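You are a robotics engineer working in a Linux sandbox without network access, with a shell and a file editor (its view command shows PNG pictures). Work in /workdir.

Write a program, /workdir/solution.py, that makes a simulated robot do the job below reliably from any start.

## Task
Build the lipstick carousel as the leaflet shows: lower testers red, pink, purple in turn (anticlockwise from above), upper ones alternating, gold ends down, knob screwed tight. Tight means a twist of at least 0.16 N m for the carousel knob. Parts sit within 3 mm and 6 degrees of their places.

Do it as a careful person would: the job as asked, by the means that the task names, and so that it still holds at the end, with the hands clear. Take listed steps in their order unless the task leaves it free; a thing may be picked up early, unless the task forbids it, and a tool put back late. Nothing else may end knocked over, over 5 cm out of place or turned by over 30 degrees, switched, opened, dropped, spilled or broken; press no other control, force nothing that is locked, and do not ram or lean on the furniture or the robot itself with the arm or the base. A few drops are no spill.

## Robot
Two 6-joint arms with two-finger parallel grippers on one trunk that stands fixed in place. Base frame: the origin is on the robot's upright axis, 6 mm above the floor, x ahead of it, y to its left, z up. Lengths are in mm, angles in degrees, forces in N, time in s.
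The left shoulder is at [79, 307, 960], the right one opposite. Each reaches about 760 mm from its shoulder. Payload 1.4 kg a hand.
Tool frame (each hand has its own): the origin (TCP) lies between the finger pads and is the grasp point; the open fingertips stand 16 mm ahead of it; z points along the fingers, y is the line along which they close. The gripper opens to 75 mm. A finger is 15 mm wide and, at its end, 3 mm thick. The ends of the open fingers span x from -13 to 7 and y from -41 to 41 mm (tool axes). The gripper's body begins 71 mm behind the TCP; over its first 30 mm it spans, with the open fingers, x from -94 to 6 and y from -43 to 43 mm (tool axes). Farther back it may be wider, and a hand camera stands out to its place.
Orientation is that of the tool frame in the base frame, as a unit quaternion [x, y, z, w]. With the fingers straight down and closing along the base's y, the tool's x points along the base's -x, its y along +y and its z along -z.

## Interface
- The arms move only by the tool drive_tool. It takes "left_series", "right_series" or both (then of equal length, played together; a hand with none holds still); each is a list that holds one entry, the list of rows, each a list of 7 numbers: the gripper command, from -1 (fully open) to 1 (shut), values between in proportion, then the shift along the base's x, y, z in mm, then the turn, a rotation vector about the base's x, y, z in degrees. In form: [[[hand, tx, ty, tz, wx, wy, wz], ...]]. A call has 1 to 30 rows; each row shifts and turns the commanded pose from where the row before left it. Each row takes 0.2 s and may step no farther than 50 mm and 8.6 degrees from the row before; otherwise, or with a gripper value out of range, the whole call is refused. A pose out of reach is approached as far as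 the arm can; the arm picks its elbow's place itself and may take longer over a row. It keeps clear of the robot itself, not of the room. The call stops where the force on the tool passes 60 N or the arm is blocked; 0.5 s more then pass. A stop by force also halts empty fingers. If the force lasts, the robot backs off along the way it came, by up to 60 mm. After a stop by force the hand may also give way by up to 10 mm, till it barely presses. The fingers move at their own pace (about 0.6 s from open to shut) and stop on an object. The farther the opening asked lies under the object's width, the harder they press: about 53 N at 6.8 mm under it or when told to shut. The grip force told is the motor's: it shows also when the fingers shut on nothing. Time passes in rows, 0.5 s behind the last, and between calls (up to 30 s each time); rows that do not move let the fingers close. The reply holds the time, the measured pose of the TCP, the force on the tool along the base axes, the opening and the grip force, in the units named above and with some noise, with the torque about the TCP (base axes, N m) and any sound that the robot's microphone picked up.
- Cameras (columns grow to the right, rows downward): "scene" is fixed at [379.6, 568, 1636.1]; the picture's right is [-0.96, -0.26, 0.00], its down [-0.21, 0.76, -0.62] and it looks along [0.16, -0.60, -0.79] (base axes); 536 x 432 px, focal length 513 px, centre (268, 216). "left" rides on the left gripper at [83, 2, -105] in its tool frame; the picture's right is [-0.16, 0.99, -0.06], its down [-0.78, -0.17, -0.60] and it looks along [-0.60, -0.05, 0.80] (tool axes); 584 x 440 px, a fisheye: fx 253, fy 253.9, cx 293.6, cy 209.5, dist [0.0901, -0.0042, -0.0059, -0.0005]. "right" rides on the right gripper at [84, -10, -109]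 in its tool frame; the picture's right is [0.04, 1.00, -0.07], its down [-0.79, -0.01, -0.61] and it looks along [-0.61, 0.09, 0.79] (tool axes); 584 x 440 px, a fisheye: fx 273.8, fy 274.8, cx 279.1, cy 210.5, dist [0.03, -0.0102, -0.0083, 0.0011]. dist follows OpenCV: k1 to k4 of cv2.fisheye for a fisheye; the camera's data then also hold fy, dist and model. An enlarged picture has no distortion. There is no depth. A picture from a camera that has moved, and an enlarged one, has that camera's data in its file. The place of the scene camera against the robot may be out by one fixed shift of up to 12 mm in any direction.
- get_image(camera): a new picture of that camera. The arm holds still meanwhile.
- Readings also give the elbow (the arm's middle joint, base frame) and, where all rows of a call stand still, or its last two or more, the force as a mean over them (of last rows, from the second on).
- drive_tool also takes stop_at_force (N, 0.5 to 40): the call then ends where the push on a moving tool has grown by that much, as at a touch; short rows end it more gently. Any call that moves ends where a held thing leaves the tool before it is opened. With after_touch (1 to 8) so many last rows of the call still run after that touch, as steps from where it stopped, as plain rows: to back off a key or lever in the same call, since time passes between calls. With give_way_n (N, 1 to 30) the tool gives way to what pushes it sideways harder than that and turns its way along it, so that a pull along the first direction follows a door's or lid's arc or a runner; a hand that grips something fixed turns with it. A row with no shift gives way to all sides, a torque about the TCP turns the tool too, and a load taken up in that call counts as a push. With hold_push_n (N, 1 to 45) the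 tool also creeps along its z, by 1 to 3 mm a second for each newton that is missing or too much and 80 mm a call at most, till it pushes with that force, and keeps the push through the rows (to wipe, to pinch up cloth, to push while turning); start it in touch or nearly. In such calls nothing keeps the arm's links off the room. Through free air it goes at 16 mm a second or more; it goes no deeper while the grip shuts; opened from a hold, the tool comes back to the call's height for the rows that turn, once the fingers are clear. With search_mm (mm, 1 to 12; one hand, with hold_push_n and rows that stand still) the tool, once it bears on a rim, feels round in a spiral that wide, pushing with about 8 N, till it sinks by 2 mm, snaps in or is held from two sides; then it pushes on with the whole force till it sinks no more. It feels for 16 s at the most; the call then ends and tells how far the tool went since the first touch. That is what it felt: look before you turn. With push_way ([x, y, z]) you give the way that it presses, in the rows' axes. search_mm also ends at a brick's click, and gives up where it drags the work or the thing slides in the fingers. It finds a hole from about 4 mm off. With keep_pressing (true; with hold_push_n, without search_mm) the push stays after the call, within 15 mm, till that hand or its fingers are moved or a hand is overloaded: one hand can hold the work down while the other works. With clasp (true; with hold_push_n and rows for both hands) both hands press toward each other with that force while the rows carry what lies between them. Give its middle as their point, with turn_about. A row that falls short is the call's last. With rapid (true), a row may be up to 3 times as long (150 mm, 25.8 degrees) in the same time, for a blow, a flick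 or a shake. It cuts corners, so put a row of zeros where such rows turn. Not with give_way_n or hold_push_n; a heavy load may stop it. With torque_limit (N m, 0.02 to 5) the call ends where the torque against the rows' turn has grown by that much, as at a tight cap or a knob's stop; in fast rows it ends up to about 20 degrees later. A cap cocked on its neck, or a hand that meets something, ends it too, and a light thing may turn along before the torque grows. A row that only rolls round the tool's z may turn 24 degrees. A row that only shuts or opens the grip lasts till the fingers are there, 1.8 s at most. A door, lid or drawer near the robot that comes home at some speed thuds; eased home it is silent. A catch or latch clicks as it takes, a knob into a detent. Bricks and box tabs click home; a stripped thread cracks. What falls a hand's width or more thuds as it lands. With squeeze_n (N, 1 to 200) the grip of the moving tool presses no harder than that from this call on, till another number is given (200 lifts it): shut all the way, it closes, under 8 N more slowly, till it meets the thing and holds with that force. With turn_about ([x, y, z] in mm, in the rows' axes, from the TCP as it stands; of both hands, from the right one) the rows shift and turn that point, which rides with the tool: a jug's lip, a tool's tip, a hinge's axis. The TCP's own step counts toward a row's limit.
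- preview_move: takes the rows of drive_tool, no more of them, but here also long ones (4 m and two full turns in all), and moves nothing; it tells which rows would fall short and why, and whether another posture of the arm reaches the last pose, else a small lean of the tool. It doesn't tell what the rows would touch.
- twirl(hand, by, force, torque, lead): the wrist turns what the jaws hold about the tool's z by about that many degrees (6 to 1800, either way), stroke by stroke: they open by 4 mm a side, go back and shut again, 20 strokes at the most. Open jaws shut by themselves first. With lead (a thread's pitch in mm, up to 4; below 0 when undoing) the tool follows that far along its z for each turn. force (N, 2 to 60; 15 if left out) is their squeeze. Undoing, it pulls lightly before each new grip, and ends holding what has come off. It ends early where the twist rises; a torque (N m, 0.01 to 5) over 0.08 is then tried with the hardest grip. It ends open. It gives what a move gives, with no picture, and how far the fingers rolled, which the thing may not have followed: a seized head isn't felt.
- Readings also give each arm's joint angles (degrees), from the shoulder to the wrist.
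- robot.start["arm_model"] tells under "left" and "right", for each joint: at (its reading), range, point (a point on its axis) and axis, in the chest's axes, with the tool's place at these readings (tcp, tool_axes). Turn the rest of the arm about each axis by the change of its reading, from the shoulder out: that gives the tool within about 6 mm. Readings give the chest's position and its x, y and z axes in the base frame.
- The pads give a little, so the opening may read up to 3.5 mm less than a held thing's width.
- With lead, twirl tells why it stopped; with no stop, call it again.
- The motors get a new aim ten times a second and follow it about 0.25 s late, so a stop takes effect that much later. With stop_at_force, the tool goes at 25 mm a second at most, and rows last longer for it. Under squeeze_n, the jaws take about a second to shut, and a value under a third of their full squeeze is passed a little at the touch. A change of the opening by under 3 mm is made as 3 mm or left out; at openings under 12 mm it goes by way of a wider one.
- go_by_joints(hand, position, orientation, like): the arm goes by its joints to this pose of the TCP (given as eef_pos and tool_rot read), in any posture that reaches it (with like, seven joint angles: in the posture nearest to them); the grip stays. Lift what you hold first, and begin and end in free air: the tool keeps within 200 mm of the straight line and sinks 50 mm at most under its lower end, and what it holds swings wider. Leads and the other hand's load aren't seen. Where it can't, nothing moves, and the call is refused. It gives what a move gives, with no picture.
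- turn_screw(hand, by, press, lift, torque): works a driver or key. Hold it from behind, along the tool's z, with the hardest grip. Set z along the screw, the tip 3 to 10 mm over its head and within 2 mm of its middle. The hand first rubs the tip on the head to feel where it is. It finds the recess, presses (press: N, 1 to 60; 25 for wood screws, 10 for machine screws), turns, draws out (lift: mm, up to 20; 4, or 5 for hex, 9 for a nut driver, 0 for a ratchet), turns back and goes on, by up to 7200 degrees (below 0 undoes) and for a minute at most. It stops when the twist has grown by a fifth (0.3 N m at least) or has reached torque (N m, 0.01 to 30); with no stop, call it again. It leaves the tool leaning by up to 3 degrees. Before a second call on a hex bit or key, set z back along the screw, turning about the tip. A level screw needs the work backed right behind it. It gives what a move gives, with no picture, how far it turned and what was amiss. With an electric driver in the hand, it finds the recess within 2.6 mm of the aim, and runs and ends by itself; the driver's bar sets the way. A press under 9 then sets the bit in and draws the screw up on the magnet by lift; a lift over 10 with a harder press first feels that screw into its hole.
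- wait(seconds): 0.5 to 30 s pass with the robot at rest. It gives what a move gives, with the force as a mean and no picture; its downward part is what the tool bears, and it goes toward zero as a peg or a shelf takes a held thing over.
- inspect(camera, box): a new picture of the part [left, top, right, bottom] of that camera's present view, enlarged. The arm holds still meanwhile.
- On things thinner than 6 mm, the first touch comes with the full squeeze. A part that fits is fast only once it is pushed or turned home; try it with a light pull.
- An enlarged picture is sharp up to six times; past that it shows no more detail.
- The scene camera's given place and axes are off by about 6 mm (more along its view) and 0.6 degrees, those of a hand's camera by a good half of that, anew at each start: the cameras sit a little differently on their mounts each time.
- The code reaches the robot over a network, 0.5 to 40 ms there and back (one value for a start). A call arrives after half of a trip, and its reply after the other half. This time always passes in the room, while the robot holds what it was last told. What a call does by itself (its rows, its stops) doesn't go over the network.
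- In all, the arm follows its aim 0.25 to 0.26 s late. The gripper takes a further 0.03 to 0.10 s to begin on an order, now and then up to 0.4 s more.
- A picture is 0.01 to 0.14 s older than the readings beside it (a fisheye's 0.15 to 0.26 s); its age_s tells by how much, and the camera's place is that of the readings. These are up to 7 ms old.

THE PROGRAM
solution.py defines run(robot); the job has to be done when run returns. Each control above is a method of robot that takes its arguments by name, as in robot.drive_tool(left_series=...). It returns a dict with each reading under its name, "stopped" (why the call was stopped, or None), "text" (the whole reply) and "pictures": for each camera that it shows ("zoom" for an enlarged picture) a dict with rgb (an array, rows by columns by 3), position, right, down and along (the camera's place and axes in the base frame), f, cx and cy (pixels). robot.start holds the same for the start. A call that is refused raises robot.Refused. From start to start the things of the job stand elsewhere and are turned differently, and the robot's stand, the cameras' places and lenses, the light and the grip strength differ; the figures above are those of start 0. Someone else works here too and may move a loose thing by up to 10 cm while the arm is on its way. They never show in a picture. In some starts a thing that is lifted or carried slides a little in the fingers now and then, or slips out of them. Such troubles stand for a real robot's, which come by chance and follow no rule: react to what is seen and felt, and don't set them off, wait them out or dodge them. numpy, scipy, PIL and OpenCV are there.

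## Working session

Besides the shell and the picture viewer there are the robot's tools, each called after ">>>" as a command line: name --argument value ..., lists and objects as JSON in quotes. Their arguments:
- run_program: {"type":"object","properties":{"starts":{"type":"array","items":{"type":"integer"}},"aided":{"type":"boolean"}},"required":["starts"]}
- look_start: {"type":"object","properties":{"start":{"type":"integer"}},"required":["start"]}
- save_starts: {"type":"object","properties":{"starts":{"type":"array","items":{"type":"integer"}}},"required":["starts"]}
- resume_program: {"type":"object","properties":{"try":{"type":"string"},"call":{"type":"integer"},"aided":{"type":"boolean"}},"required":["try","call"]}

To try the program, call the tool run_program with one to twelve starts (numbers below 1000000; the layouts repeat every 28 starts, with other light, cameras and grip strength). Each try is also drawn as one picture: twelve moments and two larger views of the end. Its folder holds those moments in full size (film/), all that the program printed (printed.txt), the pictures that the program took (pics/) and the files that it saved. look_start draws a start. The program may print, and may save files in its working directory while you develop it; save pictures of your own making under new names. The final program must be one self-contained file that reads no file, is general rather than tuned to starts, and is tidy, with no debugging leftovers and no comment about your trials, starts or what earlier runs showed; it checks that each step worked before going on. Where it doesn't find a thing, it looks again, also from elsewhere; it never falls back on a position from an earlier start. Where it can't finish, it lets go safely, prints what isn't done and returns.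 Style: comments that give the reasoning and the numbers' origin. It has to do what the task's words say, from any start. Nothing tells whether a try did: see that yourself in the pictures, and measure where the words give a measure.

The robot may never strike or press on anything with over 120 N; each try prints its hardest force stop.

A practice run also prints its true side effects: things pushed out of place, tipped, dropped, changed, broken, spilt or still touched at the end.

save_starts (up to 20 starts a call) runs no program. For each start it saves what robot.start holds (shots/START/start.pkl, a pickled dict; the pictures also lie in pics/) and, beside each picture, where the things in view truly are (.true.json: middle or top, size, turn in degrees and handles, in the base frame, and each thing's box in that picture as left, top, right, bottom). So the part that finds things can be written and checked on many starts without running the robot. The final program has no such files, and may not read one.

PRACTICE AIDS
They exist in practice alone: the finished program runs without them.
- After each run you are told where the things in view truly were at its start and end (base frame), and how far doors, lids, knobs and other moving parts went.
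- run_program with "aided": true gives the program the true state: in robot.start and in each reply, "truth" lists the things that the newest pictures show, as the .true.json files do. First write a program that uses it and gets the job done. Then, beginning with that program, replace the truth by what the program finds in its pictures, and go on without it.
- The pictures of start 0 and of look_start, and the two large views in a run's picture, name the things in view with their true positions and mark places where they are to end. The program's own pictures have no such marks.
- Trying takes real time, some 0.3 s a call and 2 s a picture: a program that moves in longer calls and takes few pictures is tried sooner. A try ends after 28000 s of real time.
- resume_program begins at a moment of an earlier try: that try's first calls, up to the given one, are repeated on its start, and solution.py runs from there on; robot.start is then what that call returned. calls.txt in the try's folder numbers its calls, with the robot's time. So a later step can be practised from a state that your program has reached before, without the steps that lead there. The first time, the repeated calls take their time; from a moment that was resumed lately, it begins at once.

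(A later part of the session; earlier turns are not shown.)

```bash
cd /workdir && cat src/10_kin.py src/20_shapes.py
```

```text
# --------------------------------------------------------------------------
# An arm's kinematics, and how far its readings are from the truth
# --------------------------------------------------------------------------

JOINTS = [0, 1, 3, 4, 5, 6]      # the third of the seven listed joints is a dummy

# The unknowns of one arm, with their usual values and spreads: six joint offsets
# (the brief's 2 to 6 degrees, mostly in the wrist), sag in degrees per N m of the
# two big joints and of two wrist joints, half the play of the first joint, the
# camera's shift and turn about the fingertips (the shift is small once the
# fingers were seen; the turn is the brief's), and the rest of the arm's trim.
ERROR_MEAN = np.r_[np.zeros(6), 0.06, 0.025, 0.3, 0.95, 0.11, np.zeros(12)]
ERROR_SPREAD = np.r_[0.2, 0.7, 0.8, 3.0, 2.0, 3.0, 0.025, 0.02, 0.15, 0.3, 0.03,
                     [0.2] * 3, [0.35] * 3, [1.2] * 3, [0.25] * 3]
PLAY, MOUNT, TRIM = 10, slice(11, 17), slice(17, 23)


class Reading:
    """What one arm reads at one moment, and to which side its first joint's play lies."""

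    def __init__(self, joints, play, opening):
        self.joints, self.play, self.opening = joints, play, opening


class Kinematics:
    def __init__(self, start, side):
        model, chest = start["arm_model"][side], np.array(start["chest position"])
        self.zero = np.array(model["at"])[JOINTS]
        self.limits = np.array(model["range"], float)[JOINTS]
        self.points = np.array(model["point"])[JOINTS] + chest
        self.axes = unit(np.array(model["axis"])[JOINTS])
        self.tool = Pose(np.array(model["tcp"]) + chest, turn(turn_of(np.array(model["tool_axes"]).T)))
        self.shoulder = np.r_[self.points[0, :2], self.points[1, 2]]
        upper, fore = self.points[2] - self.points[1], self.points[3] - self.points[2]
        self.straight = self.zero[2] - norm(turn_onto(upper, fore))
        # The readings are trimmed so that, with the fingers down, the TCP's place is right on
        # average (hence the brief's few millimetres at several degrees).  The trim is the rigid
        # step that best undoes the joints' errors there, and nearly linear in them.
        self.middle = np.array([400, self.shoulder[1], 840])
        places = self.middle + box((-120, 0, 70), (-150, 0, 150), (-60, 60))
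        postures = [self.solve(Pose(place, attitude(0, 0)), self.zero)[0] for place in places]
        moved = np.vstack([self.jacobian(joints)[1][:3] @ self.slip_slopes(joints) for joints in postures])
        rigid = np.vstack([self.carried(place)[:3] for place in places])
        self.trim = -np.linalg.lstsq(rigid, moved, rcond=None)[0]
        self.errors = ERROR_MEAN.copy()

    def forward(self, joints):
        """The tool's pose, and a point and the axis of each joint."""
        R, t = np.eye(3), np.zeros(3)
        points, axes = np.empty((6, 3)), np.empty((6, 3))
        for i, (point, axis) in enumerate(zip(self.points, self.axes)):
            points[i], axes[i] = R @ point + t, R @ axis
            R = R @ turn(axis * (joints[i] - self.zero[i]))
            t = points[i] - R @ point
        return Pose(t, R) @ self.tool, points, axes

    def jacobian(self, joints):
        """The tool's pose, and its step per degree of each joint."""
        tool, points, axes = self.forward(joints)
        return tool, np.vstack([np.radians(np.cross(axes, tool.p - points)).T, axes.T])

    def carried(self, place):
        """The step at a place per step of the work space's middle."""
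        slopes = np.eye(6)
        slopes[:3, 3:] = np.radians(np.cross(np.eye(3), place - self.middle)).T
        return slopes

    def slip_slopes(self, joints):
        """Each joint's slip per unit of the six offsets and the four sags."""
        tool, points, axes = self.forward(joints)
        # Rough link masses (kg) are enough: the fitted sag takes up their scale.
        masses = np.array([1.0, 1.0, 0.4, 0.4, 0.7])
        centres = np.array([(points[1] + points[2]) / 2, (points[2] + points[3]) / 2,
                            points[4], points[5], tool.out([-40, 0, -95])])
        slopes = np.eye(6, PLAY)
        for j in range(1, 5):
            lever = masses[j - 1:] @ (centres[j - 1:] - points[j])
            slopes[j, 5 + j] = 9.81e-3 * (axes[j, 1] * lever[0] - axes[j, 0] * lever[1])
        return slopes

    def slips(self, joints, errors):
        """True minus read joint angles, apart from the play."""
        tool, jacobian = self.jacobian(joints)
        trim = np.linalg.solve(jacobian, self.carried(tool.p) @ (self.trim @ errors[:PLAY] + errors[TRIM]))
        # Pictures from a stretched arm show that the trim bends the elbow by +9 or -12 degrees at most.
        return self.slip_slopes(joints) @ errors[:PLAY] + trim / max(1.0, trim[2] / 9, -trim[2] / 12)

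    def true_joints(self, reading, errors):
        return reading.joints + self.slips(reading.joints, errors) - np.eye(6)[0] * errors[PLAY] * reading.play

    def truth(self, reading, errors=None):
        """Where the tool really is."""
        return self.forward(self.true_joints(reading, self.errors if errors is None else errors))[0]

    def solve(self, goal, joints, limits=None):
        """Damped Newton steps to the joint angles for a pose; also tells how far it falls short."""
        limits = self.limits if limits is None else limits
        weights = np.r_[1, 1, 1, 5, 5, 5]        # a degree counts like 5 mm
        for _ in range(30):
            joints = np.clip(joints, *limits.T)
            tool, jacobian = self.jacobian(joints)
            miss, J = goal.minus(tool) * weights, jacobian * weights[:, None]
            for _ in range(2):      # a joint that presses on its limit is left out
                step = np.linalg.solve(J.T @ J + 0.01 * np.eye(6), J.T @ miss)
                J[:, joints == np.where(step < 0, *limits.T)] = 0
            if norm(miss) < 0.03 or np.abs(step).max() < 0.002:
                break
            joints = joints + step * min(1.0, 20.0 / np.abs(step).max())
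        return joints, norm(miss)

    def may_reach(self, pose):
        """A quick test: the arm model's links are 610 mm long up to where the last two axes meet."""
        return norm(pose.out([-44, 0, -166]) - self.shoulder) < 610

    def inverse(self, goal, joints):
        """The joint readings at which the tool truly has a pose, and how far it falls short."""
        for _ in range(8):
            slips = self.slips(joints, self.errors)
            limits = self.limits + [2, -2] + slips[:, None]
            # The robot keeps its elbow 8 degrees short of straight; 2 more are spared, as at every limit.
            limits[2, 0] = self.straight + max(10 + slips[2], 7)
            true, short = self.solve(goal, joints + slips, limits)
            before, joints = joints, true - slips
            if np.abs(joints - before).max() < 0.1:
                break
        return joints, short


# --------------------------------------------------------------------------
# Shapes of the parts and of the hand
# --------------------------------------------------------------------------
# Every part is turned about an upright axis.  A profile lists its corners from
# the underside outward and up: radius, height, whether the corner shows as a
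# line inside the outline, and the paint of the face that follows.  The sizes
# were measured on enlarged pictures and hold for a foot of 136 mm; the kit's
# common scale is measured at each start.

FOOT = [(0, 0, 0, None), (68, 0, 0, "maroon"), (68, 7, 0, None), (66.9, 8.6, 0, None), (65.8, 9.5, 0, "maroon"),
        (17, 18, 0, None), (4.9, 18, 0, None), (4.9, 204.2, 0, None), (3.55, 206, 0, None), (3.55, 216.5, 0, None),
        (2.8, 217.6, 0, None), (0, 217.6, 0, None)]
RING = [(5.4, 2, 0, None), (7.5, 0, 1, "steel"), (16.3, 0, 0, None), (16.95, 0.5, 0, "steel"), (16.95, 3.5, 1, "black"),
        (16.95, 5.5, 1, "steel"), (16.95, 8.5, 0, None), (16.3, 9, 0, "steel"), (7.5, 9, 1, None), (5.4, 7, 1, None),
        (5.4, 2, 0, None)]
SPACER = [(5.4, 2, 0, None), (7.5, 0, 0, "maroon"), (10.9, 0, 0, "maroon"), (10.9, 50, 0, "maroon"),
          (5.4, 50, 1, None), (5.4, 40, 0, None)]
DRUM = [(5.4, 2, 0, None), (7.5, 0, 0, "maroon"), (21.95, 0, 0, "maroon"), (21.95, 46, 0, "maroon"),
        (5.4, 46, 1, None), (5.4, 36, 0, None)]
KNOB = [(4, 8, 0, None), (4, 1.5, 0, None), (5.5, 0, 0, "gold"), (9, 0, 0, "gold"), (9, 3.9, 0, None),
        (14.95, 3.9, 0, "gold"), (14.95, 13.8, 1, None), (14.95, 16.2, 0, None), (14.2, 17.4, 0, "gold"),
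        (6.5, 21.6, 0, "gold"), (0, 22, 0, None)]
TESTER = [(0, 0, 0, "gold"), (8.85, 0, 0, None), (9.35, 0.55, 0, "gold"), (9.4, 25.5, 1, "cap"), (9.4, 66, 0, None),
          (9.2, 67.5, 0, None), (6, 69.8, 0, "cap"), (0, 70, 0, None)]
CUP = [(13.3, 4, 0, "cream"), (13.25, 19.4, 0, None), (12.9, 20, 0, None), (11.6, 20, 0, None), (10.1, 18.5, 1, None),
       (10.1, 4, 0, None)]
# One of the rack's cups, with its share of the rack's floor.
SOCKET = [(34, 0, 0, None), (34, 4, 0, None), (13.2, 4, 0, None), (13.2, 19, 0, None), (10, 19, 0, None)]
SEAT, CUP_DEPTH = FOOT[5][1], CUP[2][1] - CUP[0][1]


def plate_profile(radius):
    return [(5.4, 2, 0, None), (7.5, 0, 1, "cream"), (radius, 0, 1, "gold"), (radius, 3.3, 1, "cream"),
            (14, 4, 0, "cream"), (14, 36, 1, "cream"), (5.4, 36, 1, None), (5.4, 26, 0, None)]


class Shape:
    """Turned pieces, each (x, y, profile), and the cylinders (x, y, radius, low, high) that they fill."""

    def __init__(self, pieces, solids, cups=()):
        self.pieces = [(np.array([x, y, 0.0]), np.array([c[:3] for c in profile], float), [c[3] for c in profile])
                       for x, y, profile in pieces]
        self.solids = np.array(solids, float)
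        self.cups = np.array(cups, float)
        self.radius, self.height = self.pieces[0][1][:, :2].max(axis=0)
        self.skin, self.skin_normals, self.skin_paints = self._skin()

    def _skin(self):
        """Points all over the faces, about 5 mm apart (9 on the wide discs)."""
        points, normals, paints = [], [], []
        for centre, corners, faces in self.pieces:
            for (r0, z0, _), (r1, z1, _), paint in zip(corners, corners[1:], faces):
                length = np.hypot(r1 - r0, z1 - z0)
                step = 9.0 if abs(r1 - r0) > 30 else 5.0
                rows = int(np.ceil(length / step))
                for share in (np.arange(rows) + 0.5) / rows:
                    r, z = r0 + share * (r1 - r0), z0 + share * (z1 - z0)
                    out = circle(max(5, int(2 * np.pi * r / step)))
                    points.append(centre + r * out + z * UP)
                    normals.append((out * (z1 - z0) - UP * (r1 - r0)) / length)
                    paints += [paint or ""] * len(out)
        return np.vstack(points), np.vstack(normals), np.array(paints)

    def outline(self, eye, pixel):
        """Points on the lines seen from eye, about 5 pixels (of that size) apart, their tangents and normals."""
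        found = []
        for number, (centre, corners, _) in enumerate(self.pieces):
            e = eye - centre
            run = np.diff(corners[:, :2], axis=0)
            lengths = norm(run)
            normals = np.c_[run[:, 1], -run[:, 0]] / lengths[:, None]
            for k, (r, z, marked) in enumerate(corners[:-1]):
                nr, nz = normals[k]
                # The two lines along which a flank turns away from the eye.
                if abs(nr) > 0.35 and lengths[k] > 2.5:
                    cosine = (r - nz * (e[2] - z) / nr) / max(np.hypot(e[0], e[1]), 1e-6)
                    count = int(np.clip(lengths[k] / (5 * pixel), 1, 40))
                    along = corners[k, :2] + np.outer((np.arange(count) + 0.5) / count, run[k])
                    for sign in (-1, 1) if nr > 0 and abs(cosine) < 1 else ():
                        out = level(bearing(e) + sign * np.degrees(np.arccos(cosine)))
                        found.append(np.c_[centre + np.outer(along[:, 0], out) + np.outer(along[:, 1], UP),
                                           np.tile(np.r_[nr * UP - nz * out, nr * out + nz * UP, min(number, 1) * 100 + k + 0.5], (count, 1))])
                if k == 0:
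                    continue
                # A corner shows where one of its faces is turned away, or as a marked line
                # where both faces are seen at least 2 pixels wide.
                out = circle(int(np.clip(2 * np.pi * r / (5 * pixel), 12, 120 if r > 30 else 60)))
                points = r * out + z * UP
                sight = unit(e - points)
                facing = np.c_[np.sum(sight * out, axis=1), sight[:, 2]] @ normals[k - 1:k + 1].T
                convex = run[k - 1, 0] * run[k, 1] - run[k - 1, 1] * run[k, 0] > 0
                shows = (facing[:, 0] * facing[:, 1] < 0) & convex
                if marked:
                    shows |= (facing * lengths[k - 1:k + 1]).min(axis=1) > min(2 * pixel, 0.8)
                mean = unit(normals[k - 1] + normals[k])
                found.append(np.c_[centre + points, np.cross(UP, out), mean[0] * out + mean[1] * UP,
                                   np.full(len(out), min(number, 1) * 100 + k)][shows])
        found = np.vstack(found)
        return found[:, :3], found[:, 3:6], found[:, 6:9], found[:, 9]


def circle(count):
    angles = (np.arange(count) + 0.5) * 2 * np.pi / count
    return np.c_[np.cos(angles), np.sin(angles), np.zeros(count)]


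def ball(middle, radius):
    return middle + radius * np.vstack([circle(8), UP, -UP])


def plain_shape(profile):
    radius, height = np.max([c[:2] for c in profile], axis=0)
    return Shape([(0, 0, profile)], [(0, 0, radius, 0, height)])


def plate_shape(radius, count, pitch_radius):
    cups = [pitch_radius * level(360.0 * i / count) + CUP[0][1] * UP for i in range(count)]
    return Shape([(0, 0, plate_profile(radius))] + [(x, y, CUP) for x, y, _ in cups],
                 [(0, 0, radius, 0, 4), (0, 0, 14, 4, 36)] + [(x, y, 13.2, 4, 20) for x, y, _ in cups], cups)


SHAPES = {"foot": Shape([(0, 0, FOOT)], [(0, 0, 68, 0, 9), (0, 0, 30, 9, 16), (0, 0, 5, 9, 204), (0, 0, 3.6, 204, 217)]),
          "ring": plain_shape(RING), "spacer": plain_shape(SPACER), "drum": plain_shape(DRUM),
          "knob": Shape([(0, 0, KNOB)], [(0, 0, 14.9, 3.9, 16.5), (0, 0, 9, 0, 20)]),
          "tester": Shape([(0, 0, TESTER)], [(0, 0, 9.4, 0, 68), (0, 0, 6, 68, 70)]),
          "socket": Shape([(0, 0, SOCKET)], [(0, 0, 34, 0, 4), (0, 0, 13.2, 4, 19)]),
          "carousel": plain_shape([(0, 0, 0, None), (70, 0, 0, None), (70, 30, 0, None), (55, 198, 0, None), (0, 228, 0, None)]),
          "large plate": plate_shape(69, 6, 52.2), "small plate": plate_shape(59, 4, 42.3)}


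class Part:
    """A thing of the kit.  Its pose is that of the middle of its underside."""

    def __init__(self, kind, pose, scale, colour=None):
        self.kind, self.pose, self.scale, self.colour = kind, pose, scale, colour
        self.shape = SHAPES[kind]
        self.sunk = -1.0        # up to this height a cup of the rack hides it
        self.riders = {}        # the testers on a plate, by the numbers of their cups

    def __str__(self):
        return f"{self.colour} {self.kind}" if self.colour else self.kind

    def at(self, pose):
        twin = copy.copy(self)
        twin.pose = pose
        return twin

    @property
    def axis(self):
        return self.pose.R[:, 2]

    @property
    def radius(self):
        return self.scale * self.shape.radius

    @property
    def height(self):
        return self.scale * self.shape.height

    @property
    def middle(self):
        return self.pose.p + self.axis * self.height / 2

    @property
    def top(self):
        return self.pose.p + self.axis * self.height

    @property
    def badge(self):
        """A point amid the part's own paint: on a disc, in a tester's cap, else in the middle."""
        return self.pose.p + self.axis * (6 if self.shape.radius > 50 else self.height * (0.8 if self.colour else 0.5))

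    @property
    def reach(self):
        """The radius of a ball about the middle that holds it all."""
        return np.hypot(self.radius, self.height / 2)

    @property
    def lean(self):
        return norm(turn_onto(UP, self.axis)) if self.axis[2] > -0.9999 else 180.0

    @property
    def fallen(self):
        return self.axis[2] < 0.978     # by over 12 degrees

    def cloud(self):
        return self.pose.out(self.scale * self.shape.skin)

    def distance(self, points):
        """Of each point from the part's cylinders; below zero inside."""
        local, solids = self.pose.into(points)[:, None], self.scale * self.shape.solids
        aside = norm(local[..., :2] - solids[:, :2]) - solids[:, 2]
        return np.maximum(aside, np.maximum(solids[:, 3] - local[..., 2], local[..., 2] - solids[:, 4])).min(axis=1)

    def hides(self, points, eye, grow):
        """Which points the part's cylinders, grown by that much, hide from eye."""
        a = self.pose.into(points)
        d = self.pose.into(eye) - a
        d[np.abs(d[:, 2]) < 1e-6, 2] = 1e-6
        hidden = np.zeros(len(a), bool)
        dd = d[:, 0] ** 2 + d[:, 1] ** 2 + 1e-9
        for x, y, r, low, high in self.scale * self.shape.solids:
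            ox, oy = a[:, 0] - x, a[:, 1] - y
            nearest = -(ox * d[:, 0] + oy * d[:, 1]) / dd
            half = np.sqrt(np.maximum(nearest ** 2 - (ox ** 2 + oy ** 2 - (r + grow) ** 2) / dd, 0))
            t0, t1 = (low - grow - a[:, 2]) / d[:, 2], (high + grow - a[:, 2]) / d[:, 2]
            enter, leave = np.maximum(nearest - half, np.minimum(t0, t1)), np.minimum(nearest + half, np.maximum(t0, t1))
            # A ray that starts inside a cylinder, as from a rounded corner, has to cross 5 mm of it.
            hidden |= (enter < 1) & (leave > np.where(enter > 0, enter, 5.0 / norm(d)))
        return hidden


class Block:
    """A convex piece of the hand."""

    def __init__(self, corners):
        hull = ConvexHull(corners)
        self.corners = hull.points[hull.vertices]
        planes = np.unique(np.round(hull.equations, 4), axis=0)
        self.normals, self.offsets = planes[:, :3], planes[:, 3]

    def distance(self, points):
        return (points @ self.normals.T + self.offsets).max(axis=1)

    def hides(self, points, eye, grow):
        here = points @ self.normals.T + self.offsets - grow
        there = eye @ self.normals.T + self.offsets - grow
        with np.errstate(divide="ignore", invalid="ignore"):
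            cut = here / (here - there)
        enter = np.where(there < here, cut, 0.0).max(axis=1).clip(0, None)
        return enter < np.where(there > here, cut, 1.0).min(axis=1).clip(None, 1)


FULL_OPENING = 75.0
# A finger's cross sections, measured on side and front views of the hand: tool z,
# its span in tool x, and its thickness outward from the pad.
FINGER = [(16, -5, 6.3, 3), (-9, -26.5, 6.3, 7), (-40, -57, 6.3, 17.5), (-52, -94, 6.3, 20), (-66, -94, 6.3, 20)]


class OpenFingers:
    """The outline of the wide open fingers in their own camera; it tells how that camera sits."""

    # Each line's ends: tool x, distance outward from the pad, tool z.
    LINES = [((6.3, 15.0, -33), (6.3, 8.3, -13)), ((6.3, 6.5, -6), (6.3, 3.5, 13)),
             ((5.8, 2.3, 15.6), (5.8, 0.8, 15.6)), ((4, 0, 16), (-4, 0, 16)), ((-7, 0, 13.5), (-22, 0, -4))]
    solids, radius, height = np.zeros((0, 5)), 50.0, 0.0

    def __init__(self):
        ends = np.array([[(x, sign * (FULL_OPENING / 2 + out), z) for x, out, z in line]
                         for line in self.LINES for sign in (-1, 1)])
        shares = np.linspace(0, 1, 8)[:, None, None]
        self.points = (ends[:, 0] + shares * (ends[:, 1] - ends[:, 0])).reshape(-1, 3)
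        self.tangents = np.tile(unit(ends[:, 1] - ends[:, 0]), (len(shares), 1))
        self.skin = box([6.3], (-40, 40), range(-30, 11, 5))
        self.skin_normals = np.tile([1.0, 0, 0], (len(self.skin), 1))
        self.skin_paints = np.full(len(self.skin), "black")

    def outline(self, eye, pixel):
        return self.points, self.tangents, 0 * self.points, np.arange(len(self.points))


SHAPES["fingers"] = OpenFingers()


class HandShape:
    """The hand in its tool frame, as convex blocks; each finger's blocks ride on its pad."""

    def __init__(self, mount):
        self.fingers = [(sign, Block(np.vstack([box((back, front), (0, sign * thick), [z])
                                                for z, back, front, thick in pair])))
                        for sign in (-1, 1) for pair in zip(FINGER, FINGER[1:])]
        axis, behind = np.array([-44.6, 0, 0]), mount.out([0, 0, -10.5])
        rod = box([0], (-5, 5), (-5, 5))
        self.camera = Block(mount.out(box((-10, 10), (-10, 10), (-21, 0))))
        self.body = [Block(box((-94, 6.3), (-43, 43), (-58, -82))),
                     Block(box((-90, -70), (-20, 20), (-82, -106))),
                     Block(np.vstack([axis + 31 * circle(8) + z * UP for z in (-82, -190)])),
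                     Block(np.vstack([behind + rod, axis + behind[2] * UP + rod])), self.camera]

    def blocks(self, opening):
        """Each block with the shift that it has at this opening."""
        return ([(block, np.array([0, sign * opening / 2, 0])) for sign, block in self.fingers]
                + [(block, np.zeros(3)) for block in self.body])


class HandAt:
    """The hand at a pose, as something that hides things."""

    def __init__(self, shape, pose, opening):
        self.blocks, self.pose = shape.blocks(opening), pose
        self.middle, self.reach = pose.out([-10, 0, -90]), 125.0

    def hides(self, points, eye, grow):
        points, eye = self.pose.into(points), self.pose.into(eye)
        hidden = np.zeros(len(points), bool)
        for block, shift in self.blocks:
            if block.distance((eye - shift)[None])[0] > 12:      # not the camera's own housing
                hidden |= block.hides(points - shift, eye - shift, grow)
        return hidden
```

```bash
cd /workdir && cat src/50_calib.py src/60_bench.py
```

```text
# --------------------------------------------------------------------------
# Calibration: the fingers tell how a camera sits, the parts how an arm errs
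# --------------------------------------------------------------------------

def balance_colours(arm, views, table):
    """The counter is grey, and fills most of the patch before the robot."""
    patch = box(range(430, 730, 15), range(-350, 351, 15), [table])
    shades = np.vstack([view.pick(view.rgb, view.project(patch[view.sees(patch, ())])) for view in views]) + 1.0
    arm.gains[:] = 1 / np.median(shades / shades.mean(axis=1, keepdims=True), axis=0)


def find_mount(arm, views):
    """Sets the camera's place on the hand by where the open fingers show in its pictures."""
    fingers = Part("fingers", Pose([0, 0, 0]), 1.0)
    belief = Belief(fingers.pose, 2.5, 2.5, 0.3, 0.3)       # the brief's error of a hand camera's place
    sightings = []
    for view in views:
        own = copy.copy(view)
        own.expected, own.hands, own.spread = arm.given_mount, [], np.full(6, 0.01)
        sightings += Find([own], fingers, belief).sightings
    fingers.pose = Pose(np.median([sighting.part.pose.p for sighting in sightings], axis=0))
    for reach in (3, 2, 2):
        for sighting in sightings:
            sighting.part = fingers
            sighting.match(reach)
        adjust(sightings, {fingers: belief})
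    arm.seen_mount = fingers.pose.inverse() @ arm.given_mount
    arm.shape = HandShape(arm.seen_mount)
    return sightings


def calibrate(bench, sightings, slack):
    """One least-squares step for both arms' errors, the kit's scale, the counter's height and all poses."""
    parts = list({id(s.part): s.part for s in sightings}.values())
    views = list({id(s.view): s.view for s in sightings}.values())
    count = len(ERROR_MEAN)
    scale, table, first = 2 * count, 2 * count + 1, 2 * count + 2
    index = {id(thing): first + 6 * i + np.arange(6) for i, thing in enumerate(parts + views)}
    index.update({id(arm): count * i + np.arange(count) for i, arm in enumerate(bench.arms)})
    H = np.zeros((first + 6 * len(parts + views),) * 2)
    g = np.zeros(len(H))

    def add(columns, slopes, misses):
        H[np.ix_(columns, columns)] += slopes.T @ slopes
        g[columns] += slopes.T @ misses

    for arm in bench.arms:
        add(index[id(arm)], np.diag(1 / ERROR_SPREAD), (arm.kin.errors - ERROR_MEAN) / ERROR_SPREAD)
    add([scale], np.array([[20.0]]), np.array([20 * (bench.scale - 1)]))
    for part in parts:
        # All stand on the counter; the testers stand on the rack's floor, with some play.
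        racked = part.kind == "tester"
        rest = Pose(np.r_[part.pose.p[:2], bench.table + racked * RACK_FLOOR * bench.scale],
                    turn(turn_onto(part.axis, UP)) @ part.pose.R)
        root = Belief(rest, 100, *((1.0, 1.0) if racked else (0.15, 0.03)), spin_of(part, 30)).inverse
        add(np.r_[index[id(part)], table], np.c_[root, -root[:, 2]], root @ part.pose.minus(rest))
    for view in views:
        arm = view.arm
        poses = [arm.kin.truth(view.reading, errors) @ arm.mount(errors)
                 for errors in arm.kin.errors + 0.01 * np.eye(count + 1, count, -1)]
        slopes = np.array([pose.minus(poses[0]) / 0.01 for pose in poses[1:]]).T
        off = view.pose.minus(poses[0]) / view.spread
        weight = 1 / np.sqrt(1 + off @ off / (12 * slack ** 2))
        add(np.r_[index[id(view)], index[id(arm)]], weight * np.c_[np.eye(6), -slopes] / view.spread[:, None],
            weight * off)
    for sighting in sightings:
        misses, by_part, by_view, by_scale = sighting.equations(slack)
        add(np.r_[index[id(sighting.part)], index[id(sighting.view)], scale], np.c_[by_part, by_view, by_scale], misses)

    step = -np.linalg.solve(H, g)
    bench.scale += step[scale]
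    bench.table += step[table]
    for arm in bench.arms:
        arm.kin.errors = arm.kin.errors + step[index[id(arm)]]
        arm.refresh()
    for thing in parts + views:
        thing.pose = thing.pose.plus(step[index[id(thing)]])
    for part in bench.parts:
        part.scale = bench.scale


def spin_of(part, degrees):
    """Only a plate shows how it is turned about its axis."""
    return degrees if len(part.shape.cups) else 0.0


# --------------------------------------------------------------------------
# The bench: what stands where
# --------------------------------------------------------------------------

LARGE_PARTS = [(kind, None) for kind in ("large plate", "small plate", "drum")]
SMALL_PARTS = ([("tester", colour) for colour in 2 * CAP_COLOURS]
               + [(kind, None) for kind in ("spacer", "knob", "ring", "ring")])
BODY_PAINTS = {"foot": "maroon", "large plate": "cream", "small plate": "cream", "drum": "maroon", "spacer": "maroon",
               "knob": "gold", "ring": "steel"}
RACK_FLOOR = 4.0
REACH = 785.0       # on the counter, no fingertip gets farther from its shoulder
RESTS = {"left": (340, 310, 1030), "right": (240, -470, 1000)}      # the left arm has a shelf behind it
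# Lookout posts (x, y outward, z, heading inward, tilt).  Near the middle they clear the
# post on a counter of ordinary height; together they vary every joint, for the calibration.
LOOKOUTS = [(350, 280, 1040, 25, 15), (400, 150, 1030, 30, 15), (400, 90, 1030, 0, 22), (450, 130, 1030, 15, 40),
            (450, 240, 1030, -20, 22), (450, 400, 1000, 10, 20), (520, 380, 950, 50, 25), (560, 320, 930, 70, 32),
            (590, 310, 930, 25, 28)]


class Bench:
    def __init__(self, robot):
        self.robot = robot
        self.arms = self.left, self.right = Arm(robot, "left"), Arm(robot, "right")
        self.left.other, self.right.other = self.right, self.left
        self.parts, self.foot, self.clutter = [], None, np.zeros((0, 3))
        self.scale, self.table = 1.0, 740.0     # first guesses; both are measured in the survey

    def retire(self, arm):
        """Back and outward, clear of the work."""
        rest = Pose(RESTS[arm.side], attitude(-20 * arm.sign, 10))
        if norm(rest.p - arm.pose.p) > 15 or norm(rest.minus(arm.pose)[3:]) > 3:
            Room(self, arm).travel(rest)

    def tour(self, arm):
        """Wide pictures from all lookout posts that an empty hand can go to."""
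        views = []
        for x, y, z, heading, tilt in () if arm.held else LOOKOUTS:
            pose, room = Pose([x, arm.sign * y, z], attitude(-arm.sign * heading, tilt)), Room(self, arm)
            if room.gap(arm.posture_for(pose)[0]) > ENOUGH:
                room.travel(pose)
                arm.open_wide()
                views.append(arm.look(arm.camera.out([[-0.9, -0.25, 1], [0.9, -0.25, 1]])))
        self.retire(arm)
        return views

    def overview(self, arm):
        """A hand's whole picture, with the grain smoothed away."""
        return cv2.GaussianBlur(np.float32(self.robot.get_image(camera=arm.side)["pictures"][arm.side]["rgb"]), (0, 0), 1.5)

    def change(self, arm, before):
        """How much the counter has changed since a resting hand's overview; the hand may have crept by a pixel."""
        pixels = np.float32([arm.fisheye(box(range(400, 780, 4), range(-440, 441, 4), [self.table + 10]))])
        now, then, high, low = (cv2.remap(image, pixels, None, cv2.INTER_LINEAR)[0] for image in
                                (self.overview(arm), before, cv2.dilate(before, None), cv2.erode(before, None)))
        now, scale = now / np.median(now, axis=0), np.median(then, axis=0)
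        return np.maximum(now - high / scale, low / scale - now).max()

    def steady_tour(self):
        """Each arm tours while the other keeps watch; if something is moved meanwhile, they begin anew."""
        for arm in self.arms:
            self.retire(arm)
        for _ in range(3):
            views, changes = [], []
            for arm in self.arms:
                before = self.overview(arm.other)
                views += self.tour(arm)
                changes.append(self.change(arm.other, before))
            note('overview change', changes)  #D
            if max(changes) < 0.17:       # of the counter's brightness; the grain makes about 0.05
                break
        return views

    def place_views(self, views):
        for view in views:
            arm = view.arm
            tool = arm.kin.truth(view.reading)
            view.expected = view.pose = tool @ arm.mount()
            view.hands[0] = HandAt(arm.shape, tool, view.reading.opening)

    def fit_arms(self, views, finds):
        sightings = [sighting for find in finds for sighting in find.sightings]
        for find in finds:
            for sighting in find.sightings:
                sighting.part = find.original
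        for slack in (300, 30, 6, 3, 2, 1.5):
            if slack < 5:
                for sighting in sightings:
                    sighting.trace()
                    sighting.match(slack)
            calibrate(self, sightings, slack)
        note('calib', len(sightings), np.array([v.pose.minus(v.arm.kin.truth(v.reading) @ v.arm.mount()) for v in views]).std(0), np.mean([s.share() for s in sightings]), 100 * self.scale, self.table)  #D
        self.place_views(views)

    def find_foot(self, views):
        """The foot is by far the thickest maroon patch; seen from all sides, it calibrates the arms."""
        places = []
        for view in views:
            depth = cv2.distanceTransform(cv2.medianBlur(np.uint8(suits(view.shades(), "maroon") > 0.5), 9), cv2.DIST_L2, 3)
            _, thickness, _, pixel = cv2.minMaxLoc(depth)
            place = view.on_level(pixel, self.table)
            if thickness * view.pose.into(place)[2] / view.f > 25:
                places.append(place)
        if len(places) < 4:
            raise Trouble("the carousel's foot is not to be seen")
        self.foot = Part("foot", Pose(np.median(places, axis=0)), self.scale)
        self.parts.append(self.foot)
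        for shift, angle in ((14, 2.5), (3, 0.6)):
            finds = [Find([view], self.foot, Belief(self.foot.pose, shift, shift, angle, angle, view.expected.p))
                     for view in views]
            least = 0.85 * np.median([find.edges for find in finds])
            self.fit_arms(views, [find for find in finds if find.edges > least])

    def likely_places(self, part, views, others):
        """Places on the counter where the views agree on the part's paint, the likeliest first."""
        paint = part.colour or BODY_PAINTS[part.kind]
        xs, ys = np.arange(330, 850, 4.0), np.arange(-560, 560, 4.0)
        grid = np.stack(np.meshgrid(xs, ys, part.badge[2], indexing="ij"), axis=-1)[:, :, 0]
        votes, voters = np.zeros(grid.shape[:2]), np.full(grid.shape[:2], 0.3)
        for view in views:
            pixels = view.project(grid)
            vote = view.paint(paint, pixels)
            # A view in which a (black) finger is in the way has no say.
            weight = view.covers(pixels) * np.maximum(1 - view.paint("black", pixels), vote)
            weight = weight * (300 / norm(grid - view.pose.p)).clip(0, 1) ** 2
            votes, voters = votes + weight * vote, voters + weight
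        size = min(part.radius, 50) / 4
        votes = ndimage.gaussian_filter(votes / voters, 0.5 * size) - 0.5 * ndimage.gaussian_filter(votes / voters, 1.5 * size)
        peaks = (votes == ndimage.maximum_filter(votes, int(2 * size) + 1)) & (votes > 0.05)
        places = grid[peaks][np.argsort(-votes[peaks])]
        places = places[cdist(places[:, :2], [arm.kin.shoulder[:2] for arm in self.arms]).min(axis=1) < REACH]
        for other in others:
            places = places[other.distance(places - (part.badge[2] - part.pose.p[2] - 5) * UP) > 2]
        return places

    def best_views(self, part, views, others, most):
        """The views that show most of a part."""
        cloud, others = thinned(part.cloud(), 30), [other for other in others if other is not part]
        worth = [view.sees(cloud, others).mean() ** 2 * view.f / norm(part.middle - view.pose.p) for view in views]
        return [views[i] for i in np.argsort(worth)[::-1][:most] if worth[i] > 0.1]

    def bareness(self, find, others):
        """How much of what shows right round a find is grey; a print on a box has no counter round it."""
        points = np.r_[find.part.middle[:2], self.table] + (find.part.reach + 6) * circle(24)
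        shades = [view.pick(view.shades(), view.project(points[view.sees(points, others, find.part)]))[:, 1]
                  for view in (sighting.view for sighting in find.sightings)]
        return np.mean(np.concatenate([[0], *shades]) < 0.25)

    def rate(self, part, views, others):
        """Seeks a part about where it is thought to be; gives the score, and a twin at the pose found."""
        find = Find(self.best_views(part, views, others, 3), part, resting(part, 2.0), others)
        score = find.score * (1.0 if part.colour else min(1.0, 0.4 + self.bareness(find, others)))
        if find.part.fallen and not part.colour:        # only a tester is long enough to lean on something
            score *= 0.92 * (abs(find.part.lean - 90) < 10)
        note('  candidate', part, find.part.middle, find.part.lean, find.score, score)  #D
        return score * all(other.distance(find.part.middle[None])[0] > 5 for other in others), find.part

    def search(self, part, views, others, most=20):
        """Rates the likeliest places on the counter for a part with the lean and the height that it has."""
        ratings, cups = [], len(part.shape.cups)
        spins = range(0, 360, 30) if part.fallen else range(0, 360 // cups, 15) if cups else ()
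        for place in self.likely_places(part, views, others)[:most]:
            trial = part.at(part.pose.shifted(place - part.badge))
            if spins:
                chosen = self.best_views(trial, views, others, 1 + part.fallen)
                trial = max((Find(chosen, part, resting(trial.at(trial.pose.turned([0, 0, spin], place)), 4.0), others)
                             for spin in spins), key=lambda find: find.score).part
            ratings.append(self.rate(trial, views, others))
            if max(score for score, _ in ratings) > (GOOD if len(ratings) < 6 else FAIR):
                break
        return ratings

    def settle(self, ratings, views, others):
        """The best rated twin, if any is good enough; a doubtful one is looked at again, enlarged."""
        for score, twin in sorted(ratings, key=lambda rating: -rating[0])[:3]:
            for view in self.best_views(twin, views, others, 1) if 0.3 < score < FAIR else ():
                Room(self, view.arm).travel(view.arm.kin.truth(view.reading))
                closer, twin = self.rate(twin, [view.arm.look(ball(twin.middle, twin.reach + 8))], others)
                note('closer', twin, score, closer)  #D
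                score = closer + 0.3 * (score - 0.3)
                self.retire(view.arm)
            if score >= FAIR:
                return twin
        return None

    def find_parts(self, views, wanted):
        """Gives those that it did not find."""
        missing = []
        for kind, colour in wanted:
            part = Part(kind, Pose([0, 0, self.table]), self.scale, colour)
            if colour:
                part.pose, part.sunk = part.pose.shifted(RACK_FLOOR * self.scale * UP), CUP_DEPTH
            twin = self.settle(self.search(part, views, self.parts), views, self.parts)
            note('search', part, twin and twin.pose.p)  #D
            if twin:
                self.parts.append(twin)
            else:
                missing.append((kind, colour and "cap"))
        return missing

    def sort_colours(self, views):
        """Shares out the colours among the testers, two of each; that is surer than naming each on its own."""
        testers, colours, costs = [part for part in self.parts if part.colour], 2 * CAP_COLOURS, []
        for tester in testers:
            shades = [view.pick(view.shades(), view.project(points))
                      for view in self.best_views(tester, views, self.parts, 6)
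                      for paint, points in Sighting(view, tester, self.parts).painted().items() if paint != "gold"]
            hue, saturation, brightness = np.vstack(shades or [[0, 0, 1]]).T[:3]
            off = np.median([wrap(hue), saturation, np.log(brightness)], axis=1) - [CAP_SHADES[c] for c in colours]
            costs.append(norm(off / SHADE_SPREAD) ** 2)
            note('  shade', tester, off[0] + CAP_SHADES[colours[0]], costs[-1][:5])  #D
        for i, j in zip(*linear_sum_assignment(costs)):
            testers[i].colour = colours[j]

    def recalibrate(self, views):
        finds = [Find([view], part, Belief(part.pose, 1.8, 1.2, 0, spin_of(part, 1)), self.parts) for part in self.parts
                 for view in self.best_views(part, views, self.parts, 3 if part.colour else 18 if part.radius > 50 else 6)]
        self.fit_arms(views, [find for find in finds if find.edges > 0.5 and find.fit > 0.55])

    def find_clutter(self, views):
        """Columns of points over the counter, away from the kit, behind which no view shows bare counter."""
        levels = self.table + np.arange(7, 100, 7)
        points = box(np.arange(400, 740, 6), np.arange(-560, 520, 6), levels)
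        bare, filled = np.zeros(len(points)), np.zeros(len(points))
        for view in views:
            pixels = view.project(points)
            saturation, brightness = view.pick(view.shades(), pixels).T[1:3]
            bare += view.covers(pixels) & (saturation < 0.35) & (brightness > 0.6)
            filled += view.covers(pixels) & (saturation > 0.35)
        solid = (bare < 1) & (filled >= 3)
        for part in self.parts:
            solid[solid] = part.distance(points[solid]) > 14
        self.clutter = points[np.logical_and.accumulate(solid.reshape(-1, len(levels)), axis=1).ravel()]

    def interpret(self, views):
        """Calibrates the arms and finds the kit in the pictures of a tour."""
        for arm in self.arms:
            own = [view for view in views if view.arm is arm]
            balance_colours(arm, own, self.table)
            find_mount(arm, own)
        self.place_views(views)
        self.find_foot(views)
        missing = []
        for wanted in (LARGE_PARTS, SMALL_PARTS):
            missing = self.find_parts(views, missing + wanted)
            self.recalibrate(views)
        missing = self.find_parts(views, missing)
        if missing:
            raise Trouble("not to be seen: " + ", ".join(kind for kind, _ in missing))
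        self.sort_colours(views)
        self.parts += [Part("socket", Pose(np.r_[part.pose.p[:2], self.table]), self.scale)
                       for part in self.parts if part.colour]
        self.find_clutter(views)
        self.ground = Delaunay([part.pose.p[:2] for part in self.parts])

    def stances(self, part, floors):
        """Twins of a part in the ways in which it may have come to rest on floors of these heights."""
        leans = (0, 90, 50) if part.colour else (0, 90) if part.height > part.radius else (0,)
        for lean, floor in itertools.product(leans, floors):
            twin = part.at(Pose([0, 0, floor + part.radius * np.sin(np.radians(lean))], turn([lean, 0, 0])))
            twin.sunk = -1.0
            if floor > self.table and part.colour:      # in a cup, or across the cups
                twin.sunk = -1.0 if lean else CUP_DEPTH
                twin.pose = twin.pose.shifted(10.0 * (lean == 90) * UP)
            yield twin

    def find_again(self, loose, suspect, views, floors):
        """Checks on the loose parts, and seeks those that were moved or have fallen; gives those not found."""
        others = [part for part in self.parts if part.kind != "socket"]
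        ratings = {part: [self.rate(part, views, [other for other in others if other is not part])] for part in loose}
        astray = [part for part in loose if ratings[part][0][0] < (FAIR if part is suspect else LIKELY)]
        others = [part for part in others if part not in astray]
        twins = {part: ratings[part][0][1] for part in loose if part not in astray}
        for part in astray:
            for trial in self.stances(part, floors):
                if max(score for score, _ in ratings[part]) < GOOD:
                    ratings[part] += self.search(trial, views, others, 3 if trial.fallen else 20)
            twin = self.settle(ratings[part], views, others)
            note('again', part, twin and (twin.middle, twin.axis, check(twin)))  #D
            if twin:
                twins[part] = twin
                others.append(twin)
        shifts = [twin.pose.p - part.pose.p for part, twin in twins.items() if min(part.sunk, twin.sunk) > 0]
        for part in self.parts:
            if part in twins:
                part.pose, part.sunk = twins[part].pose, twins[part].sunk
            elif part.kind == "socket" and shifts:        # the rack goes with its testers
                part.pose = part.pose.shifted(np.median(shifts, axis=0) * [1, 1, 0])
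        self.find_clutter(views)
        return [part for part in loose if part not in twins]

    def survey(self):
        """Tours until the whole kit is found."""
        for _ in range(3):
            try:
                return self.interpret(self.steady_tour())
            except Trouble as trouble:
                print(f"Looking again, for {trouble}.")
                note('AGAIN', trouble)  #D
                self.parts, self.scale = [], 1.0
                for arm in self.arms:
                    arm.kin.errors = ERROR_MEAN.copy()
                    arm.refresh()
        raise Trouble("the kit was not found complete")
```

```bash
cd /workdir && cat src/70_plan.py; cat dev/hooks.py | head -80; grep -n "ids" dev/hooks.py dev/rec.py
```

```text
# --------------------------------------------------------------------------
# Keeping clear: gaps, the choice of poses, and routes
# --------------------------------------------------------------------------

AMPLE = 14.0        # the gap kept on the way: the arm cuts corners and swings by a few mm
ENOUGH = 6.0        # the gap wanted at a grip or a fit, where the hand is steered by sight
# The shop's furniture that can be within reach: a shelf unit behind the left shoulder (its corner's
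# x and y) and the wall at the counter's left end (y), each some centimetres nearer than it was ever seen.
SHELF, WALL = (175.0, 350.0), 620.0


class Room:
    """What an arm has to keep clear of: the furniture, the parts, other things, and the other arm."""

    def __init__(self, bench, arm, without=(), rival=None):
        self.arm, self.table = arm, bench.table
        parts = [part for part in bench.parts if part is not arm.held and part not in without]
        self.points = np.vstack([bench.clutter, *(part.cloud() for part in parts)])
        self.rival = np.vstack(arm.other.balls(arm.other.posture_for(rival)[0] if rival else arm.other.posture)[1:])

    def hand_gap(self, pose, opening, load=None):
        """The least gap round the hand at a pose, and round a part that it carries."""
        local = pose.into(self.points)
        local = local[np.all(np.abs(local + 87 * UP) < np.array([100, 58, 103]) + AMPLE, axis=1)]
        gap = AMPLE
        for block, shift in self.arm.shape.blocks(opening):
            # The fingers are meant to come close to the counter.
            gap = block.distance(local - shift).min(initial=gap)
            gap = min(gap, pose.out(block.corners + shift)[:, 2].min() - self.table + ENOUGH * shift.any())
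        if load:
            near = self.points[norm(self.points - load.middle) < load.reach + AMPLE]
            gap = min(load.distance(near).min(initial=gap), load.cloud()[:, 2].min() - self.table,
                      load.distance(self.rival).min() - BALL)
        return gap

    def arm_gap(self, posture):
        """The tool's pose in a posture, and the least gap round the arm's links."""
        tool, links, hand = self.arm.balls(posture)
        high = self.points[self.points[:, 2] > links[:, 2].min() - BALL - AMPLE]
        balls = np.vstack([links, hand])
        return tool, min(cdist(links, high).min(initial=1e3), links[:, 2].min() - self.table,
                         np.maximum(hand[:, 0] - SHELF[0], SHELF[1] - hand[:, 1]).min(), WALL - balls[:, 1].max(),
                         cdist(balls, self.rival).min() - BALL) - BALL

    def gaps_along(self, poses, opening):
        """The gaps on a path through poses, the cheap checks first; a pose out of reach has none."""
        for pose in poses:
            yield self.hand_gap(pose, opening) if self.arm.kin.may_reach(pose) else 0
        for pose in poses:
            posture, short = self.arm.posture_for(pose)
            yield self.arm_gap(posture)[1] - AMPLE + ENOUGH if short < 0.3 else 0
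        for pose in between(poses, 10, 5):
            yield self.hand_gap(pose, opening)

    def choose(self, options, opening, least=-20.0):
        """The best of paths (cost, poses, tag) as (worth, poses, tag); worth is the gap less the cost."""
        best = (least, None, None)
        for cost, poses, tag in sorted(options, key=lambda option: option[0]):
            for gap in itertools.accumulate(self.gaps_along(poses, opening), min, initial=ENOUGH):
                if gap - cost <= best[0] or gap < 0.5:
                    break
            else:
                best = (gap - cost, poses, tag)
        return best

    def gap(self, posture):
        arm = self.arm
        tool, gap = self.arm_gap(posture)
        return min(gap, self.hand_gap(tool, arm.opening, arm.held and arm.held.at(tool @ arm.hold)))

    def length(self, a, b):
        """How far the hand's outer parts go from one posture to another: 3 mm for a degree of its turn."""
        poses = [self.arm.kin.forward(posture)[0] for posture in (a, (a + b) / 2, b)]
        return sum(norm(step[:3]) + 3 * norm(step[3:]) for step in (poses[1].minus(poses[0]), poses[2].minus(poses[1])))

    def route(self, goal, wanted):
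        """The shortest chain of postures to a pose with that gap, by way of places above and behind both ends."""
        arm = self.arm
        nodes = [arm.posture, arm.posture_for(goal)[0]]
        gaps = [self.gap(node) for node in nodes]

        def clear(i, j):
            # Near a tight end the gap may be as small as there, but it has to widen on the way.
            length = self.length(nodes[i], nodes[j])
            shares = np.random.default_rng(0).permutation(np.linspace(0, 1, int(length / 14) + 3)[1:-1])
            return all(self.gap(nodes[i] + share * (nodes[j] - nodes[i])) + 1.5
                       > min(wanted, gaps[i] + 0.05 * share * length, gaps[j] + 0.05 * (1 - share) * length)
                       for share in shares)

        if clear(0, 1):
            return nodes
        for end, pose in enumerate((arm.pose, goal)):
            back = unit((arm.kin.shoulder - pose.p) * [1, 1, 0])
            for rise, retreat in itertools.product((0, 45, 100, 180, 270), (0, 90, 190)):
                if (rise or retreat) and pose.p[2] + rise < self.table + 370:
                    node = arm.kin.inverse(pose.shifted(rise * UP + retreat * back), nodes[end])[0]
                    if self.gap(node) >= AMPLE:
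                        nodes, gaps = nodes + [node], gaps + [AMPLE]
        spots = np.array([self.arm.kin.forward(node)[0].out([[0, 0, 0], [80, 0, -100]]).ravel() for node in nodes])
        costs, checked = cdist(spots, spots) + 40, set()
        while True:
            before = shortest_path(costs, indices=0, return_predecessors=True)[1]
            chain = [1]
            while before[chain[0]] >= 0:
                chain.insert(0, before[chain[0]])
            if chain[0] != 0:
                return None
            for leg in zip(chain, chain[1:]):
                if leg not in checked and not clear(*leg):
                    costs[leg] = 0      # no edge
                    break
                checked.add(leg)
            else:
                return [nodes[i] for i in chain]

    def travel(self, goal):
        """Each leg starts and ends gently, so that the arm neither cuts corners nor jerks its load."""
        chain, postures = self.route(goal, AMPLE) or self.route(goal, ENOUGH + 2), []
        if not chain:
            raise Trouble(f"the {self.arm.side} arm has no clear way")
        for a, b in zip(chain, chain[1:]):
            shares = (1 - np.cos(np.linspace(0, np.pi, int(self.length(a, b) / 32) + 4)[1:])) / 2
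            postures += list(a + np.outer(shares, b - a))
        self.arm.move(postures)




# ---------------- development hooks (not in the final program) ----------------
_LOG = [None]
def _fmt(a):
    if isinstance(a, (float, np.floating)): return '%.2f' % a
    if isinstance(a, Pose): return '<%s h%.1f t%.1f>' % (np.round(a.p, 1), heading_of(a.R), tilt_of(a.R))
    if isinstance(a, (tuple, list)): return '(' + ' '.join(map(_fmt, a)) + ')'
    if isinstance(a, np.ndarray): return '[' + ' '.join('%.2f' % v for v in a.ravel()) + ']'
    return str(a)
def note(*a):
    r = globals().get('REC')
    if _LOG[0] is not False: print(('%d:' % r.n) if r else '', *map(_fmt, a), file=_LOG[0], flush=True)
def draw(view,sightings,text='',k=1,gamma=0.75):
    im=cv2.resize((255*(view.rgb[:,:,::-1]/255)**gamma).astype(np.uint8),None,fx=k,fy=k,interpolation=cv2.INTER_CUBIC)
    for s in sightings:
        if not len(s.points) or s.view is not view: continue
        px=view.project(s.places());ok=(s.strength>0)&(np.abs(s.misses())<1.8*s.tolerance)
        for p,o in zip(px,ok): cv2.circle(im,tuple(int(v) for v in np.clip(((p+.5)*k-.5)*16,-1e6,1e6)),18,(0,255,0) if o else (255,80,0),-1,cv2.LINE_AA,4)
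    im=np.ascontiguousarray(im[::-1,::-1])
    cv2.putText(im,text,(3,20),0,0.7,(0,0,0),4);cv2.putText(im,text,(3,20),0,0.7,(0,255,255),2)
    return im
def show(tag, views, sightings):
    r = globals().get('REC')
    if r:
        for i, v in enumerate(views):
            cv2.imwrite('d_%04d_%d_%s.jpg' % (r.n, i, tag.replace(' ', '_')), draw(v, sightings, '%d %s' % (r.n, tag)))
_KN={'carousel foot':'foot','thrust ring':'ring','large carousel plate':'large plate','small carousel plate':'small plate','spacer tube':'spacer','sign drum':'drum','carousel knob':'knob'}
def check(*parts):
    r = globals().get('REC')
    for p in parts:
        c = [t for t in (getattr(r, 'truth', None) or []) if _KN.get(t['name'], t['name'].replace('lipstick ', '')) == str(p)]
        if c:
            t = min(c, key=lambda t: norm(p.middle - t['centre']))
            note('     TRUTH', p, t['centre'], 'tilt', t['tilt'], 'yaw', t['yaw'], 'est-true', p.middle - t['centre'], 'lean', p.lean)
import pickle as _pkl
class _P(_pkl.Pickler):
    def persistent_id(s, o):
        if isinstance(o, type) and globals().get(o.__name__) is o and o.__module__ == __name__: return 'c:' + o.__name__
        if o is globals().get('REC', 0.5): return 'robot'
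        if isinstance(o, Shape): return 's:' + [k for k, v in SHAPES.items() if v is o][0]
class _U(_pkl.Unpickler):
    def persistent_load(s, k): return globals().get('REC') if k == 'robot' else SHAPES[k[2:]] if k[0] == 's' else globals()[k[2:]]
def checkpoint(b):
    r = globals().get('REC')
    if r:
        with open('ck_%d.pkl' % r.n, 'wb') as f: _P(f).dump(b)
        note('CHECKPOINT', r.last['clock'])
def restore(path): return _U(open(path, 'rb')).load()
def knob_truth():
    d = {t['name']: t for t in getattr(globals().get('REC'), 'truth', None) or []}
    f, n = d.get('carousel foot'), d.get('carousel knob')
    return (f['centre'], f['yaw'], f['tilt'], 'rel', (n['yaw'] - f['yaw']) % 360) if f and n else ''
```

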